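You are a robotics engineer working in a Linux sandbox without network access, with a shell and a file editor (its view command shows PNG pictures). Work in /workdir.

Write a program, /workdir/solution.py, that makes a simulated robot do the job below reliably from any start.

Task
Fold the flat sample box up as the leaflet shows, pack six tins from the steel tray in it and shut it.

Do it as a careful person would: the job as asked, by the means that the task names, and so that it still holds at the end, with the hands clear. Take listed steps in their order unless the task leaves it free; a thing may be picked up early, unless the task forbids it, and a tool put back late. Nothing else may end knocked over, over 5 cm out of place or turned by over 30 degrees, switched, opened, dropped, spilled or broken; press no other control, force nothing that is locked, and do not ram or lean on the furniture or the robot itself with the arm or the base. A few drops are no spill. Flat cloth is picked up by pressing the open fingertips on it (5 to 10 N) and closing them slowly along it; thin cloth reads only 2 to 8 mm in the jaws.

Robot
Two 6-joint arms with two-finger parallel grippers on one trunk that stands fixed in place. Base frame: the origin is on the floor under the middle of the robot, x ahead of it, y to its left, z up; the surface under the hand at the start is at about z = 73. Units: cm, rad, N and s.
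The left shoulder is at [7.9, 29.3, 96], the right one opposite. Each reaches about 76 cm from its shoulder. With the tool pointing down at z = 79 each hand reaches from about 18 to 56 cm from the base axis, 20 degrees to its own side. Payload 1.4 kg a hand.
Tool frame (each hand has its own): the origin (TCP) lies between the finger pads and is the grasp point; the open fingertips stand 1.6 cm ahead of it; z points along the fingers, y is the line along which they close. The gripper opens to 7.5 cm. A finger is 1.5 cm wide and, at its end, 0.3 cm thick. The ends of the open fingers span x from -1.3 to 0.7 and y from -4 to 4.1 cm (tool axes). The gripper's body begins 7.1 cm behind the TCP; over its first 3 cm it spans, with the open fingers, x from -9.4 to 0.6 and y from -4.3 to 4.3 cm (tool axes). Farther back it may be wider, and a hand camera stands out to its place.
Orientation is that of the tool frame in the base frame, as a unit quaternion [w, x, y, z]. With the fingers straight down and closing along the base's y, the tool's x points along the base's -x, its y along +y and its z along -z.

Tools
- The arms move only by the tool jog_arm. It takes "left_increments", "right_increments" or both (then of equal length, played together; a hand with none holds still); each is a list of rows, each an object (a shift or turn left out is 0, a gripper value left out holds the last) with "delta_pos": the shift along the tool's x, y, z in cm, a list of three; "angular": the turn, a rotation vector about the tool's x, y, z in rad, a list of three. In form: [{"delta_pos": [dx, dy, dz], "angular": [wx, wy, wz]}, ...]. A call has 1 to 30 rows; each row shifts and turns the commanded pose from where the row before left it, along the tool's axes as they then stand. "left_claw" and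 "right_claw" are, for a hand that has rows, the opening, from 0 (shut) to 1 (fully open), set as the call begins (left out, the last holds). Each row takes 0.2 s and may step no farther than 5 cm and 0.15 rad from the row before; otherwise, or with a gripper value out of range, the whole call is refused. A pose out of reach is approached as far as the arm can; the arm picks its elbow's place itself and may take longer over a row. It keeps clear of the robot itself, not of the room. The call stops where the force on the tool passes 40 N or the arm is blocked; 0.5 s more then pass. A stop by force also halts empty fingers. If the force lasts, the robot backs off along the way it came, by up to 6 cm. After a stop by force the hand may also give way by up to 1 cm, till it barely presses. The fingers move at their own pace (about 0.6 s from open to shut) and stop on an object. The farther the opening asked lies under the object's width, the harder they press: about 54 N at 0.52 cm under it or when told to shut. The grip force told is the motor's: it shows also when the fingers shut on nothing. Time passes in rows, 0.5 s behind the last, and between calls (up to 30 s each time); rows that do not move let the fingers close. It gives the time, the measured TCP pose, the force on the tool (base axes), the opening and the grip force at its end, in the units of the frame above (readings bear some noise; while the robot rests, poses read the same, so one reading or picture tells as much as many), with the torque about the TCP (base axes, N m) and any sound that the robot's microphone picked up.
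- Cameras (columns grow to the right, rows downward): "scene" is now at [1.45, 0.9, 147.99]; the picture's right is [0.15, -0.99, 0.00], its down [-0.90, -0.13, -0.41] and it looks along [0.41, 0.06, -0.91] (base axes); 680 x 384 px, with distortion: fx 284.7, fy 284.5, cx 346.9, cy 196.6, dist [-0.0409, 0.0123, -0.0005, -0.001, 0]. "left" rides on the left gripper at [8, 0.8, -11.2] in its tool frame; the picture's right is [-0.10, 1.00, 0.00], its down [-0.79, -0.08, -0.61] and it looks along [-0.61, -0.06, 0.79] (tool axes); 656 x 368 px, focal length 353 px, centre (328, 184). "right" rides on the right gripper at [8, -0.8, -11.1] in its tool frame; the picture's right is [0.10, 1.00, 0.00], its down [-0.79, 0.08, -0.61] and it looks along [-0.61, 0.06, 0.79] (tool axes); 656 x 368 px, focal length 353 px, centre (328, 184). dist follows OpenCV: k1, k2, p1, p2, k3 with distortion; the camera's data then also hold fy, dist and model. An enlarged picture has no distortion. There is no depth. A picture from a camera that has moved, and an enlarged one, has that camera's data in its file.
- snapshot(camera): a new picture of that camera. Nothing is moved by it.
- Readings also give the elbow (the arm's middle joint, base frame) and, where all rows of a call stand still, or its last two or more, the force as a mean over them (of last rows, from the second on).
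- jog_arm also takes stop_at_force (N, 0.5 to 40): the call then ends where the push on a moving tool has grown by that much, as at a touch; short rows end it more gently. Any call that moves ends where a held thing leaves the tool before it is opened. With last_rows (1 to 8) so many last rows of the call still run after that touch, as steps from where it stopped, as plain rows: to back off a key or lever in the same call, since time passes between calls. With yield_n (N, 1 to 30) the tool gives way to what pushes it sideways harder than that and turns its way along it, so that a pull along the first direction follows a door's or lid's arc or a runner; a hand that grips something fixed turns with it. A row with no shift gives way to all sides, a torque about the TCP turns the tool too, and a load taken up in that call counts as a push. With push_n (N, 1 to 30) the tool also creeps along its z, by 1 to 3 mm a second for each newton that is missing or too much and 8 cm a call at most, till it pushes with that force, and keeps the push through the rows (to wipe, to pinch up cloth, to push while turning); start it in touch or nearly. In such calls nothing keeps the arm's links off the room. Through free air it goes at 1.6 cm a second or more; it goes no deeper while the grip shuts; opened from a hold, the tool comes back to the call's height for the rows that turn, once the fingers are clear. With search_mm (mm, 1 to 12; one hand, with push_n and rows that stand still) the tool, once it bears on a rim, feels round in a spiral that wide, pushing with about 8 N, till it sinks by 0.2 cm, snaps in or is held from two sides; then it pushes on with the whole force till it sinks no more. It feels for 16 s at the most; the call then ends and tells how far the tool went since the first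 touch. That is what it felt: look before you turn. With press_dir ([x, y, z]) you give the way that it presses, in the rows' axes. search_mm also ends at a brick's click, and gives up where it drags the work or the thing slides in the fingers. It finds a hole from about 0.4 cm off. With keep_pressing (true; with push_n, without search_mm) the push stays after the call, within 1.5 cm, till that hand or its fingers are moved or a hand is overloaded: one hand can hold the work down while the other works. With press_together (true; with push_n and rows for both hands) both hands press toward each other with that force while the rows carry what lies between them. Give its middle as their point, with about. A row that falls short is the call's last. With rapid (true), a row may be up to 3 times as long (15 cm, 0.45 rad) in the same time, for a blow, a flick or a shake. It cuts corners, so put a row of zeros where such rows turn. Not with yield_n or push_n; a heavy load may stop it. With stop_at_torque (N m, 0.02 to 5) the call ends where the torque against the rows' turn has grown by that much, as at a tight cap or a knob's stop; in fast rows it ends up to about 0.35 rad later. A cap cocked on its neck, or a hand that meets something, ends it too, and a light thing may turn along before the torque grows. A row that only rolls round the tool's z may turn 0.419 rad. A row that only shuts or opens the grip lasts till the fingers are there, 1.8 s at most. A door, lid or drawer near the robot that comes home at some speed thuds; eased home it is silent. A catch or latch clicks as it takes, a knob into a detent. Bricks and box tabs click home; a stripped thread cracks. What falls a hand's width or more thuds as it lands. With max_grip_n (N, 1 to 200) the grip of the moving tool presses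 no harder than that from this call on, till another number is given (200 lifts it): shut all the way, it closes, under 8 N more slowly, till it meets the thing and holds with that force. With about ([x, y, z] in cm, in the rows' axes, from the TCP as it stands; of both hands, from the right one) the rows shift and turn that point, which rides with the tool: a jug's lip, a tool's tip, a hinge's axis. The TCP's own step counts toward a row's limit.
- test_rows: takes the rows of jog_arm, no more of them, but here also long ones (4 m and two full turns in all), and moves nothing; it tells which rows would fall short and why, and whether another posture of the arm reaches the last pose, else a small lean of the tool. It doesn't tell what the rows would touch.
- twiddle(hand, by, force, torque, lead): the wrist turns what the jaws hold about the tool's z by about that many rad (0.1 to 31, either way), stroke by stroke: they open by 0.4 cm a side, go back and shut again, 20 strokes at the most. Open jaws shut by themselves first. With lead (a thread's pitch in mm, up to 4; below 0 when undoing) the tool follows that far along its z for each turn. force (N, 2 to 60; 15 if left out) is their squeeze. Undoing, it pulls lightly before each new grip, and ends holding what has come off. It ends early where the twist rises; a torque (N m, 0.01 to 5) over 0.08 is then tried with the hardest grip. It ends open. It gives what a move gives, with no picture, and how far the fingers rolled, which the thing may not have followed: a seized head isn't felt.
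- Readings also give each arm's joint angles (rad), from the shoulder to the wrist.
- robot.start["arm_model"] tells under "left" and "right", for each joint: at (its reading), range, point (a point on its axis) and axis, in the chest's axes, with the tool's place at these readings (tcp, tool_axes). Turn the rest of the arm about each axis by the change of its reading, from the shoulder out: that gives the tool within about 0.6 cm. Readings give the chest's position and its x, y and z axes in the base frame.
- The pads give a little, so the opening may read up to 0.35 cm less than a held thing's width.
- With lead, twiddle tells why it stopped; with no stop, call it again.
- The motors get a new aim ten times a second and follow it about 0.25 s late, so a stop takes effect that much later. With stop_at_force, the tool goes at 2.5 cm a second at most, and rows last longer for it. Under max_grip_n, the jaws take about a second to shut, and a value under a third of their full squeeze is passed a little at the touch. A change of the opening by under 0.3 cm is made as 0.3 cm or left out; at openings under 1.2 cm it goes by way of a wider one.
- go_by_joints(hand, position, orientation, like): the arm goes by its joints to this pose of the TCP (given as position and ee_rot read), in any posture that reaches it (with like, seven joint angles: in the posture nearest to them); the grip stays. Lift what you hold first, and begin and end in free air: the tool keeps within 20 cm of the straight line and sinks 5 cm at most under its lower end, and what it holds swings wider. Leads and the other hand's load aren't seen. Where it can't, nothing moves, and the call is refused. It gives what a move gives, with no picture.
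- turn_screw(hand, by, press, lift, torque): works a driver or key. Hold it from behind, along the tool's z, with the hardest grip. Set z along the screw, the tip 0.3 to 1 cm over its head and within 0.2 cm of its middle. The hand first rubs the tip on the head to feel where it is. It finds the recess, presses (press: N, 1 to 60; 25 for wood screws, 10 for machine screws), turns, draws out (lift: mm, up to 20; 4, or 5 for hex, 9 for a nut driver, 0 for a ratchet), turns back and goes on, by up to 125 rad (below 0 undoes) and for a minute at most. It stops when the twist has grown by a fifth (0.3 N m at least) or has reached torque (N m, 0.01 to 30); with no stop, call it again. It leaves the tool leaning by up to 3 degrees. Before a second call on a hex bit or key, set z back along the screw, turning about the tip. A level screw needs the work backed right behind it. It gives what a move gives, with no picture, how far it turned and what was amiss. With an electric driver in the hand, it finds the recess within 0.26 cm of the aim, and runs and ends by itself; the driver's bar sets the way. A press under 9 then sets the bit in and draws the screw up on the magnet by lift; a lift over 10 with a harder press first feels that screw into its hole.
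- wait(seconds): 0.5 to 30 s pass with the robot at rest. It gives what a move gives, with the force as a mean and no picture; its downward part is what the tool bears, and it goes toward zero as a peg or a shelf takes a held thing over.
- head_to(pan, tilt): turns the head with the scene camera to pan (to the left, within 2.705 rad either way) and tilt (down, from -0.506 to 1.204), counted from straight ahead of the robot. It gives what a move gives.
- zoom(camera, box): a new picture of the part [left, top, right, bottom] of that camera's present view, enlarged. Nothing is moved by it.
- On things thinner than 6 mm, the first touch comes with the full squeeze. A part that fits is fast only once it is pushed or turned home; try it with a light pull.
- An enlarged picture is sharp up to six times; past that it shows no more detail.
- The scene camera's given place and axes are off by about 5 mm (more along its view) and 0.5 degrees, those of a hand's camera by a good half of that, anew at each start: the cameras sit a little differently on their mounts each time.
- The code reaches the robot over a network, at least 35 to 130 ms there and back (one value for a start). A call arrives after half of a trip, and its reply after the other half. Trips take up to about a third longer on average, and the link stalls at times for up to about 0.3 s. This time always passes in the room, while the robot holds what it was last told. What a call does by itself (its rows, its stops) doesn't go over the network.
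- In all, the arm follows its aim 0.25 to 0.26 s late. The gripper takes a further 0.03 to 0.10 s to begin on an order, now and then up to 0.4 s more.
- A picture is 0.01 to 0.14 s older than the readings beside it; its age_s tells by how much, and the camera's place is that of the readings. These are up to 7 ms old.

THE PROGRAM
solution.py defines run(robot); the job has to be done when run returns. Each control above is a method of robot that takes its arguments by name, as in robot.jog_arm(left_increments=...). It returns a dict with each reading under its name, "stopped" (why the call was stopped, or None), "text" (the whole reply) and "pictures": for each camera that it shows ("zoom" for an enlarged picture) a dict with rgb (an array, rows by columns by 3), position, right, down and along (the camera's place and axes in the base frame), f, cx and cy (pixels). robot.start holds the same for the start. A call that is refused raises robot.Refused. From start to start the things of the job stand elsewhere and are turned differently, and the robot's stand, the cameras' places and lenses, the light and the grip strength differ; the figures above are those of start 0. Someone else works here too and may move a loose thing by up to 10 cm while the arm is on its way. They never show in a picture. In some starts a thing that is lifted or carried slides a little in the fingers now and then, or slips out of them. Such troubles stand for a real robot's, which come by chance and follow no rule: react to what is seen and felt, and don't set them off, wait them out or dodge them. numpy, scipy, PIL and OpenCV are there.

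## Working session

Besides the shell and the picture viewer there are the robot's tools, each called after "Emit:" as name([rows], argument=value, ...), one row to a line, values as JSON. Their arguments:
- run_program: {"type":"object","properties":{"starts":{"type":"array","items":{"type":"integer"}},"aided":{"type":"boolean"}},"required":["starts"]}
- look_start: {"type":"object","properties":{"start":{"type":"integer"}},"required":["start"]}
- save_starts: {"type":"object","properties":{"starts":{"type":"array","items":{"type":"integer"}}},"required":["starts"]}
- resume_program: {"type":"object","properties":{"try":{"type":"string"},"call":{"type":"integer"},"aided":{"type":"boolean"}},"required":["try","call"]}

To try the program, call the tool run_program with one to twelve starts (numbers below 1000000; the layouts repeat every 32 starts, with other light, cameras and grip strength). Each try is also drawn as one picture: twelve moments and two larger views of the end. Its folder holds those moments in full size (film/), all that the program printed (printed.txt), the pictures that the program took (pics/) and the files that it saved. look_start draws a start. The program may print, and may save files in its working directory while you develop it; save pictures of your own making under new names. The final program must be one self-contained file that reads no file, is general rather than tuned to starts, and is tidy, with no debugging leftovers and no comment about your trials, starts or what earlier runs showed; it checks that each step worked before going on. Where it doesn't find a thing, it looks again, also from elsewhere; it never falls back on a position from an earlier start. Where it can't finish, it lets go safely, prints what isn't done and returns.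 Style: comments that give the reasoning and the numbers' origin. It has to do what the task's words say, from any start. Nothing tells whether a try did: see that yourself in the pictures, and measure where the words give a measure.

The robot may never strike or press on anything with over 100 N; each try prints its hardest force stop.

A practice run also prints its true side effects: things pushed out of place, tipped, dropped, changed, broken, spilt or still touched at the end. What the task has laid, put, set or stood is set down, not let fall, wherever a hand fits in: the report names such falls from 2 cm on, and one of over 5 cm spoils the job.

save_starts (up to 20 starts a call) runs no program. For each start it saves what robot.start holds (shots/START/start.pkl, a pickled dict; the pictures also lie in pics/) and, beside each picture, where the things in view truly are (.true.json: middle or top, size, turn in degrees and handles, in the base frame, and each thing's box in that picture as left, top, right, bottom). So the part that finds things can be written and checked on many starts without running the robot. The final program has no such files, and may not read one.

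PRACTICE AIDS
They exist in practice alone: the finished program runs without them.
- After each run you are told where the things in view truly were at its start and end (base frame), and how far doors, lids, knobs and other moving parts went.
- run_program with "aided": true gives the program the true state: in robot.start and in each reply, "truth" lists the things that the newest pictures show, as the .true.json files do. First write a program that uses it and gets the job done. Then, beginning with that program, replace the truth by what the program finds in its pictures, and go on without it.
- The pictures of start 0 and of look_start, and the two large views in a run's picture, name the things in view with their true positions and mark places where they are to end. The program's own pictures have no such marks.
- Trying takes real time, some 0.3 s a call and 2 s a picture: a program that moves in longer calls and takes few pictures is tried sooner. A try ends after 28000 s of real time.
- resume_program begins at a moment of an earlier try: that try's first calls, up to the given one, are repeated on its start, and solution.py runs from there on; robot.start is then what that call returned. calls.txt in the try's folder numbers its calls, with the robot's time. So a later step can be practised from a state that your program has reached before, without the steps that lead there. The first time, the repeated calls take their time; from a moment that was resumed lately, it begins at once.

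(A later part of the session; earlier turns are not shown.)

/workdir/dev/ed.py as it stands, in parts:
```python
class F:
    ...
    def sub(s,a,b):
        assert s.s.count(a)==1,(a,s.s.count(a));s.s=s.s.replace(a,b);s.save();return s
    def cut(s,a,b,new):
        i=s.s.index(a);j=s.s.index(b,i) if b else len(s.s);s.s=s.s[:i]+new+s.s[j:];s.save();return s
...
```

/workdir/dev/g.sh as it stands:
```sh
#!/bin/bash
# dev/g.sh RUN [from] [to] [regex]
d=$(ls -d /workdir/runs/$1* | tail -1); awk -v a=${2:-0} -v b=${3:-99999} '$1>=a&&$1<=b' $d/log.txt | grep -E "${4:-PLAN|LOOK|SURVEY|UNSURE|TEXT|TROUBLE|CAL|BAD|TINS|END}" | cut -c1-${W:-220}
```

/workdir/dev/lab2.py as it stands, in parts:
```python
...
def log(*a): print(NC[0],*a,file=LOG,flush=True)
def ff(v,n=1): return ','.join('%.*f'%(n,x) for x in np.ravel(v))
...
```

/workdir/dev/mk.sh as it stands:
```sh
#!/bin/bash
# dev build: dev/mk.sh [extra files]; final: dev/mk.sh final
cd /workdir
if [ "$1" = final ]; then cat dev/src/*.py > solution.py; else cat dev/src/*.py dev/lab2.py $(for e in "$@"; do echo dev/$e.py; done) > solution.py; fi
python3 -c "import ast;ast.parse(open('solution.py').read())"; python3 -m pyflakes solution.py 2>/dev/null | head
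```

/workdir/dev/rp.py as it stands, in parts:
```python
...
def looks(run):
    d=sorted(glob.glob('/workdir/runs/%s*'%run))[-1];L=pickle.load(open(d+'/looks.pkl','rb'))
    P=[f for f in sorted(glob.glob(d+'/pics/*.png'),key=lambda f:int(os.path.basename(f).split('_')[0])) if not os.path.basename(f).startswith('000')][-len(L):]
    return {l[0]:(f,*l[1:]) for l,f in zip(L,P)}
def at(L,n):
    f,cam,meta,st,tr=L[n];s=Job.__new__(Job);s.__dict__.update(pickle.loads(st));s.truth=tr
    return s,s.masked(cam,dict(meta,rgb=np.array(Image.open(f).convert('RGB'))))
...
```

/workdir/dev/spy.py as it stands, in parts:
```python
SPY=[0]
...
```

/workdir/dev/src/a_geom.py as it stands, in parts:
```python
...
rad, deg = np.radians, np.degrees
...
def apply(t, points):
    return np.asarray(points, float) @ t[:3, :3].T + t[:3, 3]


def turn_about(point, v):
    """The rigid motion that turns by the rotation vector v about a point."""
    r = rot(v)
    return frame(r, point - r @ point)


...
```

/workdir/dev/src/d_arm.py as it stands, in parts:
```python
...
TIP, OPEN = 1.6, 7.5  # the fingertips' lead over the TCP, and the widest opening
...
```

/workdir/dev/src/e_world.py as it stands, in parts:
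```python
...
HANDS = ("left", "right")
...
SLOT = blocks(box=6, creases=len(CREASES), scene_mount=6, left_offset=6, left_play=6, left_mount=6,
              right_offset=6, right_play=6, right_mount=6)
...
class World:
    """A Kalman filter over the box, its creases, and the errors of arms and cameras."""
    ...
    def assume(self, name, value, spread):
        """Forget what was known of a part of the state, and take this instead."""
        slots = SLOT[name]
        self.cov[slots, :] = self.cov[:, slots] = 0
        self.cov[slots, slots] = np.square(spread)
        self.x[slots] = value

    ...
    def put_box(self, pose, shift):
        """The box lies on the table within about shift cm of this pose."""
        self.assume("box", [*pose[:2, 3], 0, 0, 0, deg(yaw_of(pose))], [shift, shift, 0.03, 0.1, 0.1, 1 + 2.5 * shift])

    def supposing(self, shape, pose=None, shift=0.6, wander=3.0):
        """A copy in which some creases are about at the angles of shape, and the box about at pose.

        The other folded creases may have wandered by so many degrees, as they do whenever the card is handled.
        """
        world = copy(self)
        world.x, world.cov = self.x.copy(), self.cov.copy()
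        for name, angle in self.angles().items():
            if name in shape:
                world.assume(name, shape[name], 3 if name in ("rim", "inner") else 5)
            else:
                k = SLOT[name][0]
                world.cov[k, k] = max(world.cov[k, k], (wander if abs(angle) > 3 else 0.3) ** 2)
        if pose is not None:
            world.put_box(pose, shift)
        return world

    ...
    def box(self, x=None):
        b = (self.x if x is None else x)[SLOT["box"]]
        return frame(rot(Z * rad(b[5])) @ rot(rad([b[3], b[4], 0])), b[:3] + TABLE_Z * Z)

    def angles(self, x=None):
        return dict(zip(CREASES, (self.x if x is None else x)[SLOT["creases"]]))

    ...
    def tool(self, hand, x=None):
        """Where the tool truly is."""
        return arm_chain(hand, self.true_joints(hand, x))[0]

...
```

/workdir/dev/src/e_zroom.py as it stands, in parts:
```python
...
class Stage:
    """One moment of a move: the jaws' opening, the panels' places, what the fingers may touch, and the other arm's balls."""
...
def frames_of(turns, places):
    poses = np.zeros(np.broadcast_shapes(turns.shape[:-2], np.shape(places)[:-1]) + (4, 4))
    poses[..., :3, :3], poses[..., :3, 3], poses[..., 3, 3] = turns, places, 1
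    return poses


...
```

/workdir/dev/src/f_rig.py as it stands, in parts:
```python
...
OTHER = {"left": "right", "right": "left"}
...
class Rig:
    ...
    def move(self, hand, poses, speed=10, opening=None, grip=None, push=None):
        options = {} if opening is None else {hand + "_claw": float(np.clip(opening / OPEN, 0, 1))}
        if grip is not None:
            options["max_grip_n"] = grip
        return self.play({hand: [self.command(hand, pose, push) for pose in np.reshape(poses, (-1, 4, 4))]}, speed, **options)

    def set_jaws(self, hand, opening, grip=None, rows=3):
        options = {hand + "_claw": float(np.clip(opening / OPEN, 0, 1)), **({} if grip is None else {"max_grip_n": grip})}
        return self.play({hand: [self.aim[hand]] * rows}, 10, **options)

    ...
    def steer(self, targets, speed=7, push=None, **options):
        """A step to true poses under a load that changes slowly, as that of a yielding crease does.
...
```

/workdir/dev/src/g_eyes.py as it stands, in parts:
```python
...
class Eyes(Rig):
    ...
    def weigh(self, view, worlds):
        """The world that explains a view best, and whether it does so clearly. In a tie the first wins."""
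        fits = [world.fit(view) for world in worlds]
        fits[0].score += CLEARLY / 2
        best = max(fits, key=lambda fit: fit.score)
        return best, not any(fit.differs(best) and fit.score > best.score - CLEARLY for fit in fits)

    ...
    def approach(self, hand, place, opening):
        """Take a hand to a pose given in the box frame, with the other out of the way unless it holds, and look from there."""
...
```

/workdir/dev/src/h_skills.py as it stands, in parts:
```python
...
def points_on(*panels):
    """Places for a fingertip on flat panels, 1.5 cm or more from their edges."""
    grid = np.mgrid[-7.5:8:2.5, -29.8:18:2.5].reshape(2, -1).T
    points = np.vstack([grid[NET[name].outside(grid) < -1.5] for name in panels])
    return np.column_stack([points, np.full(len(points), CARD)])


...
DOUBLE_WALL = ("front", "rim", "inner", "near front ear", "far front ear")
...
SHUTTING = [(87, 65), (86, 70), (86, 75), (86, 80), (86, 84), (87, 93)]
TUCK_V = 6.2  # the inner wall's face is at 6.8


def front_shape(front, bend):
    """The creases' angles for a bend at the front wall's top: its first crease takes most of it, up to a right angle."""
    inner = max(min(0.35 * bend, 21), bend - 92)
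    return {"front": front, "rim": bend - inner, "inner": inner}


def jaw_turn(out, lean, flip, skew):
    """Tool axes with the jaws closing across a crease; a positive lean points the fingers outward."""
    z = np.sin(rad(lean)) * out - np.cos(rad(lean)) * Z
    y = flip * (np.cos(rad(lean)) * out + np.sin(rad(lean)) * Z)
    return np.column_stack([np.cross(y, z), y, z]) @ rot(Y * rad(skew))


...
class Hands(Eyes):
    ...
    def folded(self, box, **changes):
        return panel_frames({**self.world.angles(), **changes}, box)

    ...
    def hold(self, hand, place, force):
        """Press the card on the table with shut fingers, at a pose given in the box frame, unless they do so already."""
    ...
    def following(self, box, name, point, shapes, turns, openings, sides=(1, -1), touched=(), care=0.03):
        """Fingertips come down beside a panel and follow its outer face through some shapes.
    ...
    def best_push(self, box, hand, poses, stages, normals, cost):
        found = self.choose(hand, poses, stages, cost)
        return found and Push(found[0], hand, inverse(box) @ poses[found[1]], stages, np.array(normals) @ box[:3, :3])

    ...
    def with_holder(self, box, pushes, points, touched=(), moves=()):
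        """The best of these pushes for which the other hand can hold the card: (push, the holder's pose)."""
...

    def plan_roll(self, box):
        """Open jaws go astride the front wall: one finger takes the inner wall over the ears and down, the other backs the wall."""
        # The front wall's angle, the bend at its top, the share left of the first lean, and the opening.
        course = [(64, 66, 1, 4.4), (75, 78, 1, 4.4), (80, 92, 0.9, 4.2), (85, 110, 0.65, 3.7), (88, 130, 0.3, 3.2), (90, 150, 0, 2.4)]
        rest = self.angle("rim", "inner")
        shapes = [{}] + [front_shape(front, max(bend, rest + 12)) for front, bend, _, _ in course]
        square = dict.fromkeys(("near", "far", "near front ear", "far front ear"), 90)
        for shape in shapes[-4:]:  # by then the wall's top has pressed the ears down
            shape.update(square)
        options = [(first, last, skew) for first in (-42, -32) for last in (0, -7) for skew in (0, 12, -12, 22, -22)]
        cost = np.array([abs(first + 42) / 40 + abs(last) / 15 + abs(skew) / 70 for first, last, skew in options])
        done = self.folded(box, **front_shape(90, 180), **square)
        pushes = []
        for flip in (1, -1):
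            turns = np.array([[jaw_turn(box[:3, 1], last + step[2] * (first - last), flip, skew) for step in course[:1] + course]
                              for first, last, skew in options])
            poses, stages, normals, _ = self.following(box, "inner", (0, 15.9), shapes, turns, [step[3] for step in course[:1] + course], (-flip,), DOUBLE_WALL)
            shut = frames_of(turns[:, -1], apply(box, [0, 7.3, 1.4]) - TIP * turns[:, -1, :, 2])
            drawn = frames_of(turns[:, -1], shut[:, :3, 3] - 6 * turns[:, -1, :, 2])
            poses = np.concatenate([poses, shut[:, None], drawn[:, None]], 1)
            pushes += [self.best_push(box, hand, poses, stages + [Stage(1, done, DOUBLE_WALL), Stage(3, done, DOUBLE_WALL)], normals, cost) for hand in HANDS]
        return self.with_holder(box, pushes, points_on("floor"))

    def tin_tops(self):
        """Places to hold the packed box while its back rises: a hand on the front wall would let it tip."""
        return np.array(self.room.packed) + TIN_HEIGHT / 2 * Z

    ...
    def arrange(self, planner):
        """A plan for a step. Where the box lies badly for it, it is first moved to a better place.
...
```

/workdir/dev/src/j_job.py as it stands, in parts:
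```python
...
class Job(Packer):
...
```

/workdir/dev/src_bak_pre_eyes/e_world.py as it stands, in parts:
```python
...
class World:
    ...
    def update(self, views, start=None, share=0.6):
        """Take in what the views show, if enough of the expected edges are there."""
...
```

```bash
cd /workdir; W=200 dev/g.sh 059 380 2000 .
```

```text
380 STEP doubling the front wall t=632 real=1027
380 PLAN left m-0.2 z 0.2,-0.7,-0.7 | at -2,-5,2 z 0.2,0.1,-1.0
381 r tip -1.6,-4.6,3.7 z 0.24,0.08,-0.97 e 0.2,0.0,0.2 F 3,-0,-1 M 0.01,0.04,-0.03 w 0.0 2
382 check r 87/91 w8/445 s77 box 38.0,-23.3,10.4 39.0,-22.9,10.0 front=37/33 rim=36 inner=12 far=79/80 farF=76/77 farB=82/80 near=83/79 nearF=83/82 nearB=79/80
383 r tip -1.6,-4.7,1.4 z 0.24,0.08,-0.97 e 0.2,-0.0,0.4 F -2,2,3 M -0.03,0.06,-0.04 w 0.0 2
384 r tip -1.7,-4.7,0.8 z 0.24,0.08,-0.97 e 0.2,-0.1,0.4 F -1,1,3 M -0.03,0.06,-0.04 w 0.0 2
385 r tip -1.6,-4.7,0.6 z 0.24,0.08,-0.97 e 0.2,-0.0,0.4 F -1,0,5 M -0.00,0.09,0.00 w 0.0 2
386 r tip -1.7,-4.7,0.5 z 0.24,0.08,-0.97 e 0.2,-0.0,0.6 F -1,1,10 M 0.01,0.17,-0.04 w 0.0 2
387 r tip -1.9,-4.7,0.3 z 0.24,0.08,-0.97 e 1.8,0.1,1.1 F 0,-0,23 M 0.06,0.33,-0.05 w 0.0 2
388 l tip -0.8,17.9,9.4 z 0.21,-0.65,-0.73 e -0.1,0.2,-0.1 F -0,1,3 M 0.06,-0.02,-0.01 w 4.45 0
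389 PEEK 39.0,-22.9,10.0 front=33 rim=47 inner=4 far=80 farB=80 near=79 nearB=80
390 check l 53/55 w10/143 s46 box 37.9,-23.4,9.4 39.0,-22.9,10.0 front=36/33 rim=36/47 inner=11/4 far=79/80 farF=75 farB=82/80 near=83/79 nearF=83/82 nearB=79/80
391 l tip -0.2,15.6,4.8 z 0.20,-0.65,-0.73 e -0.2,0.2,-0.1 F -4,4,3 M 0.04,0.00,-0.00 w 4.45 0
392 PEEK 39.0,-22.9,10.0 front=33 rim=47 inner=4 farF=77 farB=80 near=79 nearF=82 nearB=80
393 l tip 0.0,9.9,5.9 z 0.21,-0.65,-0.73 e -0.1,0.3,-0.1 F -3,5,3 M -0.06,-0.01,-0.03 w 4.45 0
394 PEEK 39.0,-22.9,10.0 front=63 rim=55 inner=4 farF=82 farB=80 near=79 nearF=82 nearB=80
395 l tip 0.0,8.0,5.5 z 0.21,-0.66,-0.72 e -0.1,0.3,0.0 F -3,5,3 M -0.07,0.04,-0.02 w 4.45 0
396 PEEK 39.0,-22.9,10.0 front=75 rim=63 inner=5 farF=86 farB=80 near=78 nearF=86 nearB=80
397 l tip -0.1,6.6,5.1 z 0.20,-0.63,-0.75 e -0.0,-0.2,0.5 F -4,7,6 M -0.10,-0.05,0.06 w 4.15 0
398 PEEK 39.0,-22.9,10.0 front=87 rim=65 inner=6 far=80 farF=101 farB=80 near=80 nearF=101 nearB=80
399 l tip -0.1,6.0,4.6 z 0.20,-0.51,-0.83 e 0.0,-0.7,1.3 F -1,6,11 M -0.32,-0.03,0.01 w 3.74 1
400 PEEK 39.0,-22.9,10.0 front=92 rim=66 inner=13 far=84 farF=109 farB=80 near=83 nearF=110 nearB=80
401 l tip -0.1,6.0,4.4 z 0.20,-0.50,-0.84 e 0.0,-1.1,1.8 F -0,8,18 M -0.43,-0.03,-0.02 w 3.74 0
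402 PEEK 39.0,-22.9,10.0 front=92 rim=68 inner=15 far=84 farF=109 farB=80 near=84 nearF=110 nearB=80
403 l tip -0.1,6.3,4.0 z 0.21,-0.30,-0.93 e -0.0,-1.5,2.4 F -0,9,28 M -0.70,-0.08,0.02 w 3.15 0
404 PEEK 39.0,-23.0,10.0 front=91 rim=80 inner=14 far=89 farF=111 farB=80 near=89 nearF=111 nearB=80
405 l tip -0.1,6.5,3.4 z 0.21,-0.14,-0.97 e -0.1,-1.8,2.8 F -0,5,32 M -0.90,-0.07,0.06 w 2.76 23
406 PEEK 39.0,-23.0,10.0 front=91 rim=82 inner=20 farF=108 farB=80 near=92 nearF=110 nearB=80
407 l tip -0.1,6.5,3.2 z 0.21,-0.13,-0.97 e -0.1,-2.0,3.3 F -2,7,38 M -0.76,-0.19,0.04 w 2.74 23
408 PEEK 39.0,-23.0,10.0 front=91 rim=82 inner=22 farF=108 farB=80 near=92 nearF=109 nearB=80
409 PEEK 39.0,-23.0,10.0 front=91 rim=82 inner=22 far=92 farF=108 farB=80 near=92 nearF=109 nearB=80
410 PEEK 39.0,-23.0,10.0 front=91 rim=82 inner=22 far=92 farF=108 farB=80 near=92 nearF=109 nearB=80
411 l tip -0.1,6.5,3.8 z 0.20,-0.17,-0.97 e 0.0,-0.7,2.3 F -0,6,28 M -0.45,-0.20,0.09 w 2.33 58
412 PEEK 39.0,-23.0,10.0 front=91 rim=78 inner=30 far=92 farF=106 farB=80 near=92 nearF=107 nearB=80
413 PEEK 39.0,-23.0,10.0 front=91 rim=78 inner=30 far=92 farF=106 farB=80 near=92 nearF=106 nearB=80
414 PEEK 39.0,-23.0,10.0 front=91 rim=78 inner=31 far=92 farB=80 near=92 nearB=80
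415 l tip -0.1,6.7,3.7 z 0.19,-0.29,-0.94 e -0.1,-0.5,2.2 F -3,11,30 M -0.21,-0.22,0.10 w 1.83 58
416 PEEK 39.0,-23.0,10.0 front=91 rim=75 inner=37 far=92 farB=80 near=92 nearB=80
417 l tip -0.2,6.9,3.7 z 0.18,-0.41,-0.89 e -0.2,-0.3,2.2 F -1,14,33 M -0.02,-0.14,0.13 w 1.53 59
418 PEEK 39.0,-23.0,10.0 front=91 rim=75 inner=39 far=92 farB=80 near=92 nearB=80
419 l tip -0.1,7.0,3.8 z 0.19,-0.15,-0.97 e -0.1,-0.3,2.4 F -0,10,30 M -0.67,-0.08,0.04 w 1.36 58
420 PEEK 39.0,-23.0,10.0 front=91 rim=77 inner=39 far=92 farB=80 near=92 nearB=80
421 TEXT ["left hand out of reach, approached as far as the arm can: row 2 (row 2: the arm can't take that pose from this posture; short by 0.1 cm and 0.07 rad)"]
421 l tip -0.2,7.1,3.8 z 0.19,-0.09,-0.98 e 0.0,0.0,0.0 F 2,5,29 M -0.41,-0.06,-0.06 w 1.35 58
422 PEEK 39.0,-23.0,10.0 front=91 rim=77 inner=40 far=92 farB=80 near=92 nearB=80
422 TROUBLE a pose was out of reach ['double_front', '_rf', 'move', 'play']
423 l tip 0.1,6.1,2.2 z 0.21,-0.11,-0.97 e 0.4,-1.0,-1.6 F 1,0,7 M -0.12,0.02,-0.03 w 2.96 1
424 PEEK 39.0,-23.0,10.0 front=90 rim=98 inner=44 far=91 farB=80 near=91 nearB=80
425 l tip -0.8,9.0,5.6 z 0.23,-0.09,-0.97 e 0.4,-0.5,-2.6 F 2,1,-1 M -0.11,-0.02,0.07 w 2.95 0
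426 PEEK 39.0,-23.0,10.0 front=60 rim=76 inner=30 far=87 farB=80 near=85 nearB=80
427 r tip -1.5,-4.6,0.6 z 0.24,0.09,-0.97 e 0.3,-0.0,0.3 F 4,-1,3 M -0.03,0.09,0.01 w 0.0 2
428 r tip -2.4,-5.0,5.5 z 0.24,0.09,-0.97 e 0.1,-0.0,0.2 F -1,1,-1 M 0.02,-0.01,-0.06 w 0.0 3
429 l tip 1.5,61.5,23.5 z 0.03,0.04,-1.00 e -0.8,-0.4,-1.0 F 4,-0,1 M 0.02,0.02,0.04 w 2.95 0
430 PEEK 39.0,-23.0,10.0 front=51 inner=22 far=86 farB=80 near=82 nearF=82 nearB=80
431 l tip 2.1,61.9,24.5 z -0.01,-0.00,-1.00 e -0.2,-0.0,0.1 F -5,-2,-2 M 0.05,-0.02,0.07 w 2.95 0
432 PEEK 39.0,-23.0,10.0 front=51 inner=22 far=86 farB=80 near=82 nearF=82 nearB=80
433 r tip -9.5,-21.1,24.6 z 0.00,0.00,-1.00 e 0.0,0.2,0.1 F 1,0,-2 M 0.03,-0.10,-0.03 w 0.0 3
435 SURVEY  230/245 w41/760 s177 box 38.0,-23.2,10.0 39.0,-23.0,10.0 front=59 rim=42 inner=16 far=85 farF=76 farB=82/80 near=83/82 nearF=83 nearB=80/80
436 TINS 6 edge 28.8 tray 52,15,12 stand ['69,-51,92,-0'] loose 6 packed []
436 STEP doubling the front wall t=679 real=1136
436 PLAN left m-0.4 z 0.2,-0.7,-0.7 | at -2,-5,2 z 0.2,0.2,-1.0
437 r tip -1.7,-4.8,3.9 z 0.17,0.19,-0.97 e 0.1,-0.1,0.4 F -1,0,3 M -0.06,0.05,-0.02 w 0.0 2
438 check r 73/87 w8/442 s51 box 38.2,-23.5,10.3 39.0,-23.0,10.0 front=54/51 rim=48 inner=22/22 far=86/86 farF=83 farB=81/80 near=83/82 nearF=83/82 nearB=80/80
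439 r tip -1.7,-4.6,1.4 z 0.17,0.19,-0.97 e 0.1,0.1,0.4 F 0,-0,3 M 0.01,0.06,-0.02 w 0.0 2
440 r tip -1.7,-4.6,0.8 z 0.17,0.19,-0.97 e 0.1,0.1,0.5 F 0,1,2 M 0.04,0.04,-0.04 w 0.0 3
441 r tip -1.8,-4.6,0.5 z 0.16,0.19,-0.97 e 0.1,0.1,0.5 F -3,2,5 M 0.05,0.05,-0.04 w 0.0 2
442 r tip -1.8,-4.5,0.5 z 0.16,0.20,-0.97 e 0.1,0.1,0.6 F -3,1,10 M -0.02,0.15,0.00 w 0.0 2
443 r tip -1.9,-4.7,0.3 z 0.16,0.19,-0.97 e 0.8,0.9,1.1 F 3,-0,21 M 0.12,0.39,-0.03 w 0.0 2
444 l tip -1.2,14.5,11.0 z 0.20,-0.66,-0.72 e -0.4,-0.0,0.5 F -0,0,3 M 0.02,0.07,0.04 w 4.45 0
445 PEEK 39.0,-23.0,10.0 front=51 rim=52 inner=22 far=86 farB=80 near=82 nearB=80
446 check l 40/40 w8/162 s35 box 38.2,-23.1,8.8 39.0,-23.0,10.0 front=54/51 rim=48/52 inner=22/22 far=86/86 farF=83 farB=81/80 near=83/82 nearF=83 nearB=80/80
447 l tip -0.5,12.2,6.4 z 0.20,-0.66,-0.73 e -0.5,0.0,0.5 F -1,5,3 M 0.05,0.01,0.04 w 4.45 0
448 PEEK 39.0,-23.0,10.0 front=51 rim=52 inner=22 farB=80 near=82 nearF=82 nearB=80
449 l tip -0.0,9.5,5.9 z 0.21,-0.66,-0.72 e -0.4,-0.2,0.8 F -2,5,2 M -0.09,-0.05,0.00 w 4.45 0
450 PEEK 39.0,-23.0,10.0 front=54 rim=56 inner=22 farF=85 farB=80 nearF=82 nearB=80
451 l tip 0.1,7.9,5.5 z 0.21,-0.66,-0.72 e -0.4,-0.4,0.9 F -3,6,3 M -0.13,-0.05,-0.03 w 4.45 0
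452 PEEK 39.0,-23.0,10.0 front=63 rim=64 inner=24 farF=86 farB=80 nearF=84 nearB=80
453 l tip 0.1,7.0,5.0 z 0.21,-0.61,-0.77 e -0.3,-0.6,1.3 F -2,6,4 M -0.10,-0.05,-0.01 w 4.16 1
454 PEEK 39.0,-23.0,10.0 front=71 rim=68 inner=26 farF=87 farB=80 nearF=90 nearB=80
455 l tip 0.3,6.0,4.3 z 0.22,-0.47,-0.85 e 0.0,-1.2,1.7 F -3,7,6 M -0.15,-0.02,-0.03 w 3.69 1
456 PEEK 39.0,-23.0,10.0 front=89 rim=70 inner=28 farF=94 farB=80 nearF=109 nearB=80
457 l tip 0.2,6.4,3.4 z 0.21,-0.21,-0.95 e 0.2,-1.4,1.5 F -1,2,5 M -0.13,-0.02,0.00 w 3.2 1
458 PEEK 39.0,-23.0,10.0 front=88 rim=96 inner=38 farF=90 farB=80 nearF=90 nearB=80
459 l tip 0.3,6.5,3.2 z 0.22,-0.02,-0.98 e 0.5,-1.7,1.6 F -1,6,7 M -0.17,-0.00,-0.04 w 2.2 1
460 PEEK 39.0,-23.0,10.0 front=88 rim=98 inner=51 farF=90 farB=80 nearF=90 nearB=80
461 l tip 0.2,6.4,3.0 z 0.22,-0.01,-0.98 e 0.6,-2.0,1.6 F 1,1,7 M -0.11,-0.00,-0.01 w 2.52 2
462 PEEK 39.0,-23.0,10.0 front=88 rim=98 inner=52 farF=90 farB=80 nearF=90 nearB=80
463 PEEK 39.0,-23.0,10.0 front=88 rim=98 inner=52 farF=90 farB=80 nearF=90 nearB=80
464 PEEK 39.0,-23.0,10.0 front=88 rim=98 inner=52 far=90 farB=80 near=90 nearB=80
465 l tip 0.1,6.5,2.9 z 0.23,-0.04,-0.97 e 0.1,-0.8,1.5 F 1,-3,8 M -0.68,0.05,-0.22 w 1.36 58
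466 PEEK 39.0,-23.0,10.0 front=90 rim=78 inner=88 far=90 farB=80 near=89 nearB=80
467 PEEK 39.0,-23.0,10.0 front=90 rim=78 inner=89 far=90 farB=80 near=89 nearB=80
468 PEEK 39.0,-23.0,10.0 front=90 rim=78 inner=89 far=90 farB=80 near=89 nearB=80
469 l tip 0.2,6.7,3.0 z 0.24,-0.16,-0.96 e 0.3,-0.5,1.5 F 2,-10,8 M 1.36,0.48,0.47 w 1.1 58
470 PEEK 39.0,-23.0,10.0 front=90 rim=66 inner=110 far=90 farB=80 near=88 nearB=80
471 l tip 0.2,6.7,3.0 z 0.24,-0.29,-0.93 e 0.2,-0.6,1.6 F 2,-8,7 M 1.39,0.61,0.40 w 1.4 58
472 PEEK 39.0,-23.0,10.0 front=90 rim=51 inner=116 far=90 farB=80 near=88 nearB=80
473 l tip 0.3,6.8,3.0 z 0.24,-0.02,-0.97 e 0.2,-0.5,1.5 F 3,-8,8 M 0.52,0.49,0.13 w 0.87 58
474 PEEK 39.0,-23.0,10.0 front=90 rim=78 inner=102 far=90 farB=80 near=89 nearB=80
475 TEXT ["left hand out of reach, approached as far as the arm can: row 2 (row 2: the arm can't take that pose from this posture; short by 0.0 cm and 0.07 rad)", 'heard: click, click']
475 l tip 0.2,6.7,2.9 z 0.24,0.04,-0.97 e 0.0,0.0,0.0 F -2,3,9 M -0.93,-0.35,-0.35 w 0.88 57
476 PEEK 39.0,-23.0,10.0 front=90 rim=82 inner=99 far=90 near=89 nearB=80
476 TROUBLE a pose was out of reach ['double_front', '_rf', 'move', 'play']
477 l tip -0.4,7.0,2.1 z 0.21,0.06,-0.98 e -0.6,0.3,-0.8 F 0,1,1 M -0.03,-0.08,0.00 w 2.5 0
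478 PEEK 39.0,-23.0,10.0 front=90 rim=81 inner=98 far=90 near=89 nearB=80
479 l tip -1.4,8.8,6.1 z 0.20,0.04,-0.98 e -0.5,-0.2,-1.1 F 3,-9,-1 M -0.07,0.04,-0.04 w 2.5 0
480 PEEK 38.7,-22.8,12.0 front=90 rim=81 inner=98 far=90 near=89 nearB=80
481 r tip -1.9,-4.7,0.7 z 0.16,0.21,-0.96 e 0.1,0.2,0.3 F 0,-0,-1 M 0.05,-0.02,0.05 w 0.0 3
482 r tip -2.4,-5.5,5.5 z 0.16,0.21,-0.96 e 0.1,0.1,0.2 F 2,-1,-2 M 0.04,-0.06,-0.02 w 0.0 2
483 l tip 1.5,61.7,24.1 z -0.04,0.02,-1.00 e 0.3,-0.0,-0.4 F 6,1,1 M 0.02,0.04,-0.08 w 2.5 0
484 PEEK 38.7,-22.8,12.0 front=90 rim=81 inner=98 far=90 farB=80 near=89 nearB=80
485 l tip 1.2,61.7,24.5 z -0.00,-0.00,-1.00 e -0.1,0.0,0.1 F 6,1,1 M 0.06,0.01,0.02 w 2.5 0
486 PEEK 38.7,-22.8,12.0 front=90 rim=81 inner=98 far=90 farB=80 near=89 nearB=80
487 r tip -9.6,-21.4,24.5 z 0.00,-0.00,-1.00 e 0.0,0.3,0.1 F -2,2,-2 M -0.03,-0.08,-0.05 w 0.0 2
489 SURVEY  211/242 w23/719 s176 r174 box 37.9,-23.0,11.0 38.7,-22.8,12.0 front=106 rim=47 inner=22 far=90 farF=85 farB=81/80 near=88/89 nearF=85 nearB=81/80
490 TINS 6 edge 28.8 tray 52,15,13 stand ['69,-51,91,0'] loose 6 packed []
490 STEP doubling the front wall t=730 real=1246
490 PLAN left m0.1 z 0.0,-0.7,-0.7 | at 1,-5,2 z -0.1,0.2,-1.0
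491 r tip 0.6,-4.3,3.9 z -0.08,0.24,-0.97 e 0.2,-0.0,0.5 F 2,-1,2 M -0.03,0.05,0.01 w 0.0 3
492 check r BAD 39/77 w11/300 s3 box 37.9,-23.0,11.0 38.7,-22.8,12.0 front=106/90 rim=47/81 inner=22/98 far=90/90 farF=85 farB=81/80 near=88/89 nearF=85 nearB=81/80
493 r tip 0.6,-4.2,1.4 z -0.08,0.24,-0.97 e 0.2,0.0,0.4 F -1,-1,3 M -0.01,0.03,-0.01 w 0.0 3
494 r tip 0.6,-4.3,0.7 z -0.08,0.24,-0.97 e 0.2,-0.0,0.5 F -1,0,2 M 0.03,0.06,-0.04 w 0.0 3
495 r tip 0.5,-4.3,0.5 z -0.08,0.24,-0.97 e 0.2,-0.0,0.5 F -1,1,4 M -0.02,0.07,-0.01 w 0.0 3
496 r tip 0.6,-4.2,0.4 z -0.08,0.24,-0.97 e 0.2,0.0,0.7 F -4,0,8 M -0.04,0.04,0.02 w 0.0 3
497 r tip 0.6,-4.3,0.2 z -0.08,0.24,-0.97 e -1.3,0.3,1.4 F -1,0,22 M -0.04,0.38,-0.05 w 0.0 3
498 l tip 0.2,8.4,8.9 z 0.00,-0.67,-0.74 e 0.2,0.1,0.3 F 1,-1,2 M 0.06,-0.00,0.07 w 4.39 0
499 PEEK 38.7,-22.8,12.0 front=90 rim=81 inner=98 far=90 farB=80 nearF=90 nearB=80
500 check l 41/56 w4/146 s27 box 37.8,-23.0,9.9 38.7,-22.8,12.0 front=107/90 rim=48/81 inner=22/98 far=90/90 farF=85 farB=81/80 near=88 nearF=85/90 nearB=81/80
501 l tip 0.2,6.1,4.3 z 0.00,-0.67,-0.74 e 0.2,0.1,0.3 F -2,4,3 M 0.06,-0.00,-0.02 w 4.39 0
502 PEEK 38.7,-22.8,12.0 front=90 rim=81 inner=98 far=90 farB=80 nearF=90 nearB=80
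503 l tip -0.0,9.1,5.0 z 0.01,-0.66,-0.75 e 0.2,0.1,0.1 F 1,-6,-4 M 0.06,0.01,0.05 w 4.39 0
504 PEEK 38.7,-22.8,12.0 front=90 rim=81 inner=98 far=90 farB=80 nearF=90 nearB=80
505 l tip 0.2,7.7,5.5 z 0.01,-0.68,-0.74 e 0.4,0.0,0.5 F -3,5,4 M -0.07,-0.03,0.02 w 4.39 0
506 PEEK 38.7,-22.8,12.0 front=90 rim=81 inner=98 far=90 farB=80 nearF=90 nearB=80
507 l tip -0.1,7.0,4.4 z -0.01,-0.62,-0.78 e 0.3,-0.1,0.5 F -3,5,2 M -0.03,-0.00,-0.02 w 4.1 0
508 PEEK 38.7,-22.8,12.0 front=90 rim=81 inner=98 far=90 farB=80 nearF=90 nearB=80
509 l tip 0.0,6.6,3.6 z -0.00,-0.49,-0.87 e 0.2,-0.1,0.5 F -2,6,2 M -0.04,-0.01,-0.05 w 3.69 0
510 PEEK 38.7,-22.8,12.0 front=90 rim=81 inner=98 far=90 farB=80 nearF=90 nearB=80
511 l tip 0.1,6.5,3.1 z -0.00,-0.30,-0.95 e 0.3,-0.1,0.4 F 2,-3,-1 M 0.03,0.04,0.04 w 3.19 0
512 PEEK 38.7,-22.8,12.0 front=90 rim=81 inner=98 far=90 farB=80 nearF=90 nearB=80
513 l tip -0.1,6.7,2.8 z -0.00,-0.12,-0.99 e 0.3,-0.1,0.4 F -5,11,1 M -0.06,0.02,0.00 w 2.39 0
514 PEEK 38.7,-22.8,12.0 front=90 rim=81 inner=98 far=90 farB=80 nearF=90 nearB=80
515 PEEK 38.7,-22.8,12.0 front=90 rim=81 inner=98 far=90 farB=80 nearF=90 nearB=80
516 PEEK 38.7,-22.8,12.0 front=90 rim=81 inner=98 far=90 farB=80 nearF=90 nearB=80
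517 l tip 0.2,6.9,2.5 z 0.00,-0.14,-0.99 e 0.2,-0.4,1.1 F 1,-5,9 M 1.40,0.52,0.18 w 1.12 58
518 PEEK 38.7,-22.7,12.0 front=89 rim=80 inner=99 far=90 farB=80 nearF=90 nearB=80
519 PEEK 38.7,-22.7,12.0 front=89 rim=80 inner=99 far=90 farB=80 nearF=90 nearB=80
520 PEEK 38.7,-22.7,12.0 front=89 rim=80 inner=99 far=90 farB=80 nearF=90 nearB=80
521 l tip 0.2,6.8,2.5 z 0.02,-0.27,-0.96 e 0.3,-0.5,1.0 F -3,-3,9 M 1.92,-0.02,0.38 w 1.48 58
522 PEEK 38.7,-22.7,12.0 front=89 rim=78 inner=101 far=90 farB=80 nearF=90 nearB=80
523 l tip 0.3,6.8,2.5 z 0.03,-0.40,-0.91 e 0.3,-0.5,1.1 F -2,-11,8 M 2.23,0.08,0.44 w 1.85 58
524 PEEK 38.6,-22.7,11.0 front=90 rim=76 inner=103 far=90 farB=80 nearF=90 nearB=80
525 l tip 0.2,7.0,2.5 z 0.01,-0.13,-0.99 e 0.2,-0.3,1.0 F -5,4,9 M 0.96,-0.03,0.17 w 1.09 58
526 PEEK 38.6,-22.6,11.0 front=89 rim=94 inner=86 far=90 farB=80 nearF=90 nearB=80
527 l tip 0.3,7.0,2.5 z 0.01,-0.02,-1.00 e 0.3,-0.3,1.1 F 1,-5,10 M 0.59,0.71,-0.08 w 0.88 58
528 PEEK 38.6,-22.6,11.0 front=90 rim=95 inner=86 far=90 farB=80 nearF=90 nearB=80
529 l tip 0.2,7.1,1.8 z 0.00,-0.01,-1.00 e 0.3,-0.1,0.4 F -1,2,2 M -0.06,0.03,-0.04 w 2.98 0
530 PEEK 38.6,-22.6,11.0 front=89 rim=93 inner=86 far=90 farB=80 nearF=90 nearB=80
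530 END real=1339
```

```bash
cd /workdir
cat > dev/t.py <<'EOF'
from rp import *
import sys
def mk(ss,sp):
    def supposing(self, shape, pose=None, shift=0.6, wander=3.0):
        world = copy(self)
        world.x, world.cov = self.x.copy(), self.cov.copy()
        for name, angle in self.angles().items():
            if name in shape:
                world.assume(name, shape[name], 5)
            else:
                k = SLOT[name][0]
                world.cov[k, k] = max(world.cov[k, k], (wander if abs(angle) > 3 else 0.3) ** 2)
        if 'rim' in shape:
            b=shape['rim']+shape['inner'];k=np.r_[SLOT['rim'],SLOT['inner']]
            world.x[k]=b*np.array([.55,.45]);world.cov[np.ix_(k,k)]=ss**2/4+(sp*b)**2*np.array([[1,-1],[-1,1]])
        if pose is not None:
            world.put_box(pose, shift)
        return world
    return supposing
for run,calls in (('058_start12',(343,360,371,380)),('058_start11',(293,310,321)),('058_start3',(307,326,337,346)),('058_start7',(375,392,403,412))):
    L=looks(run)
    for c in calls:
        s,v=at(L,c);t=s.truth['a'];out=[]
        for ss,sp in ((6,.1),(6,.25),(10,.25)):
            World.supposing=mk(ss,sp)
            f,cl=s.weigh(v,[s.world.supposing(sh_, s.world.box(), 1.0) for sh_ in s.shapes]);a=f.world.angles();k=np.r_[SLOT['front'],SLOT['rim'],SLOT['inner']];C=f.world.cov[np.ix_(k,k)]
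            out.append('%3.0f %3.0f %3.0f (sd %.0f %.0f %.0f) s%d'%(a['front'],a['rim'],a['inner'],C[0,0]**.5,C[1,1]**.5,C[1:,1:].sum()**.5,f.score))
        print(run,c,'true %.0f %.0f %.0f |'%(t.get('front',0),t.get('rim',0),t.get('inner',0)),' | '.join(out))
EOF
cd dev; time python3 t.py
```

```text
058_start12 343 true -0 17 1 |   0  11   9 (sd 0 2 2) s49 |   0  12   8 (sd 0 5 2) s49 |   0  12   7 (sd 0 5 2) s49
058_start12 360 true 40 19 3 |  41  14  11 (sd 3 4 5) s44 |  41  13  11 (sd 3 7 5) s43 |  41  13  11 (sd 4 7 7) s43
058_start12 371 true 36 44 4 |  36  28  23 (sd 3 6 6) s29 |  36  29  23 (sd 3 13 6) s30 |  38  25  21 (sd 3 9 4) s32
058_start12 380 true 33 47 4 |  38  24  20 (sd 2 4 3) s46 |  39  24  20 (sd 3 10 3) s46 |  38  24  21 (sd 3 10 4) s41
058_start11 293 true -0 12 9 |  -0  12  10 (sd 0 2 2) s54 |  -0  13  10 (sd 0 5 2) s54 |  -0  13   9 (sd 0 5 2) s54
058_start11 310 true 42 14 12 |  42  15  12 (sd 3 4 5) s44 |  42  15  12 (sd 3 7 5) s44 |  42  15  12 (sd 3 8 7) s44
058_start11 321 true 40 16 30 |  47  17  15 (sd 3 4 5) s41 |  41  23  18 (sd 3 10 5) s42 |  45  20  16 (sd 4 7 6) s48
058_start3 307 true 0 10 20 |   0  16  13 (sd 0 2 2) s51 |   0  16  13 (sd 0 5 2) s51 |   0  16  14 (sd 0 5 2) s51
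058_start3 326 true 40 12 22 |  40  18  14 (sd 3 4 5) s34 |  40  17  15 (sd 3 9 5) s35 |  40  17  14 (sd 3 9 7) s34
058_start3 337 true 39 11 34 |  42  19  16 (sd 3 4 5) s45 |  42  20  16 (sd 3 8 5) s45 |  37  24  20 (sd 4 11 6) s42
058_start3 346 true 37 12 39 |  44  20  16 (sd 3 4 5) s40 |  44  20  16 (sd 3 9 5) s39 |  43  21  17 (sd 4 9 6) s42
058_start7 375 true -0 8 6 |   0   8   7 (sd 0 1 2) s52 |   0   8   7 (sd 0 3 2) s51 |   0   9   7 (sd 0 3 2) s51
058_start7 392 true 42 10 9 |  43  11   9 (sd 3 3 5) s44 |  43  11   9 (sd 3 6 5) s44 |  43  12  10 (sd 3 6 7) s44
058_start7 403 true 40 12 35 |  43  21  18 (sd 3 4 5) s46 |  43  22  17 (sd 3 9 5) s46 |  38  28  23 (sd 5 14 10) s29
058_start7 412 true 36 12 41 |  44  21  17 (sd 3 4 5) s48 |  44  21  17 (sd 3 9 5) s50 |  44  21  18 (sd 4 10 6) s50
real	0m26.061s
user	0m22.582s
sys	0m0.239s
```

```bash
cd /workdir; cat dev/ed.py; cat > dev/t.py <<'EOF'
from ed import *
h=F('h_skills')
h.cut('def front_shape(front, bend):','def jaw_turn','''def front_shape(front, bend):
    """The creases' angles for a bend at the front wall's top.

    The weaker of its two creases takes nearly all of it. No picture tells which that is, so this is midway.
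    """
    rim = min(0.6 * bend, max(62, bend - 90))
    return {"front": front, "rim": rim, "inner": bend - rim}


''')
h.cut('    def plan_roll(self, box):','    def tin_tops','''    def plan_roll(self, box):
        """Open jaws go astride the front wall: one finger takes the inner wall over the ears and down, the other backs the wall.

        The ears stand a little proud. A wall that rose while its top sloped up over them would wedge them inward,
        where they block the fold. So it waits at 73 degrees till the inner wall slopes down.
        """
        rest = self.angle("rim", "inner")
        shapes = [{}] + [front_shape(front, max(bend, rest + 10)) for front, bend, _, _ in ROLL]
        for shape in shapes[-5:]:  # by then the wall's top has pressed the ears down
            shape.update(SQUARE)
        course = ROLL[:1] + ROLL
        options = [(first, last, skew) for first in (-42, -32) for last in (0, -7) for skew in (0, 12, -12, 22, -22)]
        cost = np.array([abs(first + 42) / 40 + abs(last) / 15 + abs(skew) / 70 for first, last, skew in options])
        done = self.folded(box, **front_shape(90, 180), **SQUARE)
        pushes = []
        for flip in (1, -1):
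            turns = np.array([[jaw_turn(box[:3, 1], last + step[2] * (first - last), flip, skew) for step in course]
                              for first, last, skew in options])
            poses, stages, normals, _ = self.following(box, "inner", (0, 16.7), shapes, turns, [step[3] for step in course], (-flip,), DOUBLE_WALL)
            shut = frames_of(turns[:, -1], apply(box, [0, 7.3, 1.5]) - TIP * turns[:, -1, :, 2])
            drawn = frames_of(turns[:, -1], shut[:, :3, 3] - 6 * turns[:, -1, :, 2])
            poses = np.concatenate([poses, shut[:, None], drawn[:, None]], 1)
            pushes += [self.best_push(box, hand, poses, stages + [Stage(1, done, DOUBLE_WALL), Stage(OPEN, done, DOUBLE_WALL)], normals, cost) for hand in HANDS]
        return self.with_holder(box, pushes, points_on("floor"))

''')
h.sub('TUCK_V = 6.2','''SQUARE = dict.fromkeys(("near", "far", "near front ear", "far front ear"), 89)
# Rolling the inner wall down: the front wall's angle, the bend at its top, the share left of the hand's first lean, and the opening.
ROLL = [(58, 62, 1, 5.6), (72, 72, 1, 5.6), (73, 88, 0.95, 5.4), (73, 104, 0.8, 4.9), (75, 120, 0.65, 4.2),
        (81, 134, 0.42, 3.5), (87, 146, 0.2, 2.9), (90, 156, 0, 2.4)]
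TUCK_V = 6.2''')
w=F('e_world')
w.sub('world.assume(name, shape[name], 3 if name in ("rim", "inner") else 5)','world.assume(name, shape[name], 2.5 if name in ("rim", "inner") else 5)')
EOF
cd dev; python3 t.py; cd ..
cat > dev/x1.py <<'EOF'
OFF=0.0
def _rf(s):
    s.world=s.world.supposing(front_shape(37,48))
    push, place = s.arrange(s.plan_roll)
    s.hold(OTHER[push.hand], place, 22)
    hand=push.hand
    s.approach(hand, push.poses[0], push.stages[0].opening)
    box=s.world.box();push.poses[3:7,1,3]+=OFF
    poses=box@push.poses
    s.move(hand, poses[:2], speed=7)
    SPY[0]=hand
    for k in range(2,len(push.normals)):
        log('GOAL',k,ff(apply(push.poses[k],TIP*Z)))
        for _ in range(2):
            try: s.steer({hand: poses[k]}, **{hand + "_claw": push.stages[k].opening / OPEN}, max_grip_n=30)
            except Trouble as e: log('TR',e)
            lag = (apply(poses[k], TIP * Z) - apply(s.world.tool(hand), TIP * Z)) @ (box[:3,:3]@push.normals[k])
            if lag<0.45: break
    shut, drawn = poses[-2:]
    s.steer({hand: shut})
    s.move(hand, [shut] * 5, speed=5, opening=0, grip=200)
    def rock(lean): s.move(hand,[turn_about(apply(shut,TIP*Z),rad(lean)*box[:3,0])@shut]*2,speed=5)
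    for lean in (-9,0): rock(lean)
    if s.clicks<2:
        s.set_jaws(hand,0,12);rock(-13);s.set_jaws(hand,0,200);rock(0)
    s.set_jaws(hand, OPEN)
    s.move(hand,drawn)
    SPY[0]=0
    raise SystemExit
Job.roll_front=_rf
Job.double_front=_rf
Job.recover=lambda s:sys.exit()
_run2=run
def run(robot):
    with suppress(SystemExit): _run2(robot)
EOF
dev/mk.sh resume spy x1
```

```text
class F:
    def __init__(s,name): s.p='/workdir/dev/src/'+name+'.py';s.s=open(s.p).read()
    def sub(s,a,b):
        assert s.s.count(a)==1,(a,s.s.count(a));s.s=s.s.replace(a,b);s.save();return s
    def cut(s,a,b,new):
        i=s.s.index(a);j=s.s.index(b,i) if b else len(s.s);s.s=s.s[:i]+new+s.s[j:];s.save();return s
    def save(s): open(s.p,'w').write(s.s)
```

Emit:
resume_program(try="058_start12", call=380, aided=true)

```text
start 12: the program ran to its end; ended at 674 s after 49 calls; force stops 0; side effects: none; picture: runs/060_start12/film.png
truly, at the start (base frame, cm): flat sample box middle [47.9, -20.1, 73.1], turned -178.0 degrees; tin middle [58.6, 20.4, 74.5], turned -35.0 degrees; flat sample box inside top [47.9, -20.3, 73.3], turned -178.0 degrees; tin middle [45.5, 9.6, 74.5], turned -104.0 degrees; tin middle [60.3, 13.0, 74.5], turned -12.0 degrees; tin middle [43.8, 17.0, 74.5], turned -127.0 degrees; tin middle [51.2, 18.7, 74.5], turned -81.0 degrees; tin middle [52.9, 11.3, 74.5], turned -58.0 degrees; flat sample box right front ear middle [35.4, -10.4, 73.1], turned to -0.0 degrees (shut 90.0, open 0.0); flat sample box right side middle [35.7, -20.6, 73.1], turned to 0.0 degrees (shut 90.0, open 0.0); flat sample box front wall middle [47.5, -10.0, 73.1], turned to -0.0 degrees (shut 90.0, open 0.0); flat sample box wall top middle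 [47.3, -7.2, 73.1], turned to -0.0 degrees (shut 90.0, open 0.0); flat sample box inner wall middle [47.2, -4.5, 73.1], turned to -0.0 degrees (shut 90.0, open 0.0); flat sample box right back ear middle [36.2, -30.7, 73.1], turned to 0.0 degrees (shut 90.0, open 0.0); flat sample box back wall middle [48.3, -30.2, 73.1], turned to -0.0 degrees (shut 90.0, open 0.0); flat sample box left front ear middle [59.5, -9.4, 73.1], turned to -0.0 degrees (shut 90.0, open 0.0)
truly, at the end (base frame, cm): flat sample box middle [39.0, -22.4, 73.2], turned -168.0 degrees; tin middle [58.6, 20.4, 74.5], turned -35.0 degrees; flat sample box inside top [39.1, -22.5, 73.3], turned -168.0 degrees; tin middle [45.5, 9.6, 74.5], turned -104.0 degrees; tin middle [60.3, 13.0, 74.5], turned -12.0 degrees; tin middle [51.2, 18.7, 74.5], turned -81.0 degrees; tin middle [52.9, 11.3, 74.5], turned -58.0 degrees; flat sample box wall top middle [37.4, -15.2, 78.2], turned to 70.4 degrees (shut 90.0, open 0.0); flat sample box right back ear middle [33.9, -31.5, 75.7], turned to 79.7 degrees (shut 90.0, open 0.0); flat sample box back wall middle [41.2, -32.3, 73.2], turned to -0.1 degrees (shut 90.0, open 0.0); flat sample box inner wall middle [37.6, -15.7, 75.9], turned to 104.5 degrees (shut 90.0, open 0.0); flat sample box front wall middle [37.4, -14.9, 75.6], turned to 89.4 degrees (shut 90.0, open 0.0); flat sample box right side middle [29.6, -24.4, 75.6], turned to 89.0 degrees (shut 90.0, open 0.0); flat sample box left back ear middle [47.5, -28.5, 75.6], turned to 80.5 degrees (shut 90.0, open 0.0); flat sample box left side middle [48.5, -20.3, 75.6], turned to 89.2 degrees (shut 90.0, open 0.0); flat sample box lid middle [43.3, -41.6, 73.1], turned to 0.1 degrees (shut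 90.0, open 0.0)
truly, parts that move: flat sample box right front ear turns from 90 (shut) to 0 (open) degrees: -0 at the start, -0 to 98.1 on the way, 89.6 at the end; flat sample box right side turns from 90 (shut) to 0 (open) degrees: 0 at the start, 0 to 92 on the way, 89 at the end; flat sample box front wall turns from 90 (shut) to 0 (open) degrees: -0 at the start, -0 to 89.8 on the way, 89.4 at the end; flat sample box wall top turns from 90 (shut) to 0 (open) degrees: -0 at the start, -0 to 93 on the way, 70.4 at the end; flat sample box inner wall turns from 90 (shut) to 0 (open) degrees: -0 at the start, -0 to 108.3 on the way, 104.5 at the end; flat sample box right back ear turns from 90 (shut) to 0 (open) degrees: 0 at the start, 0 to 79.8 on the way, 79.7 at the end; flat sample box back wall turns from 90 (shut) to 0 (open) degrees: -0 at the start, -1.2 to 0.1 on the way, -0.1 at the end; flat sample box left front ear turns from 90 (shut) to 0 (open) degrees: -0 at the start, -0 to 97.5 on the way, 89.6 at the end
```

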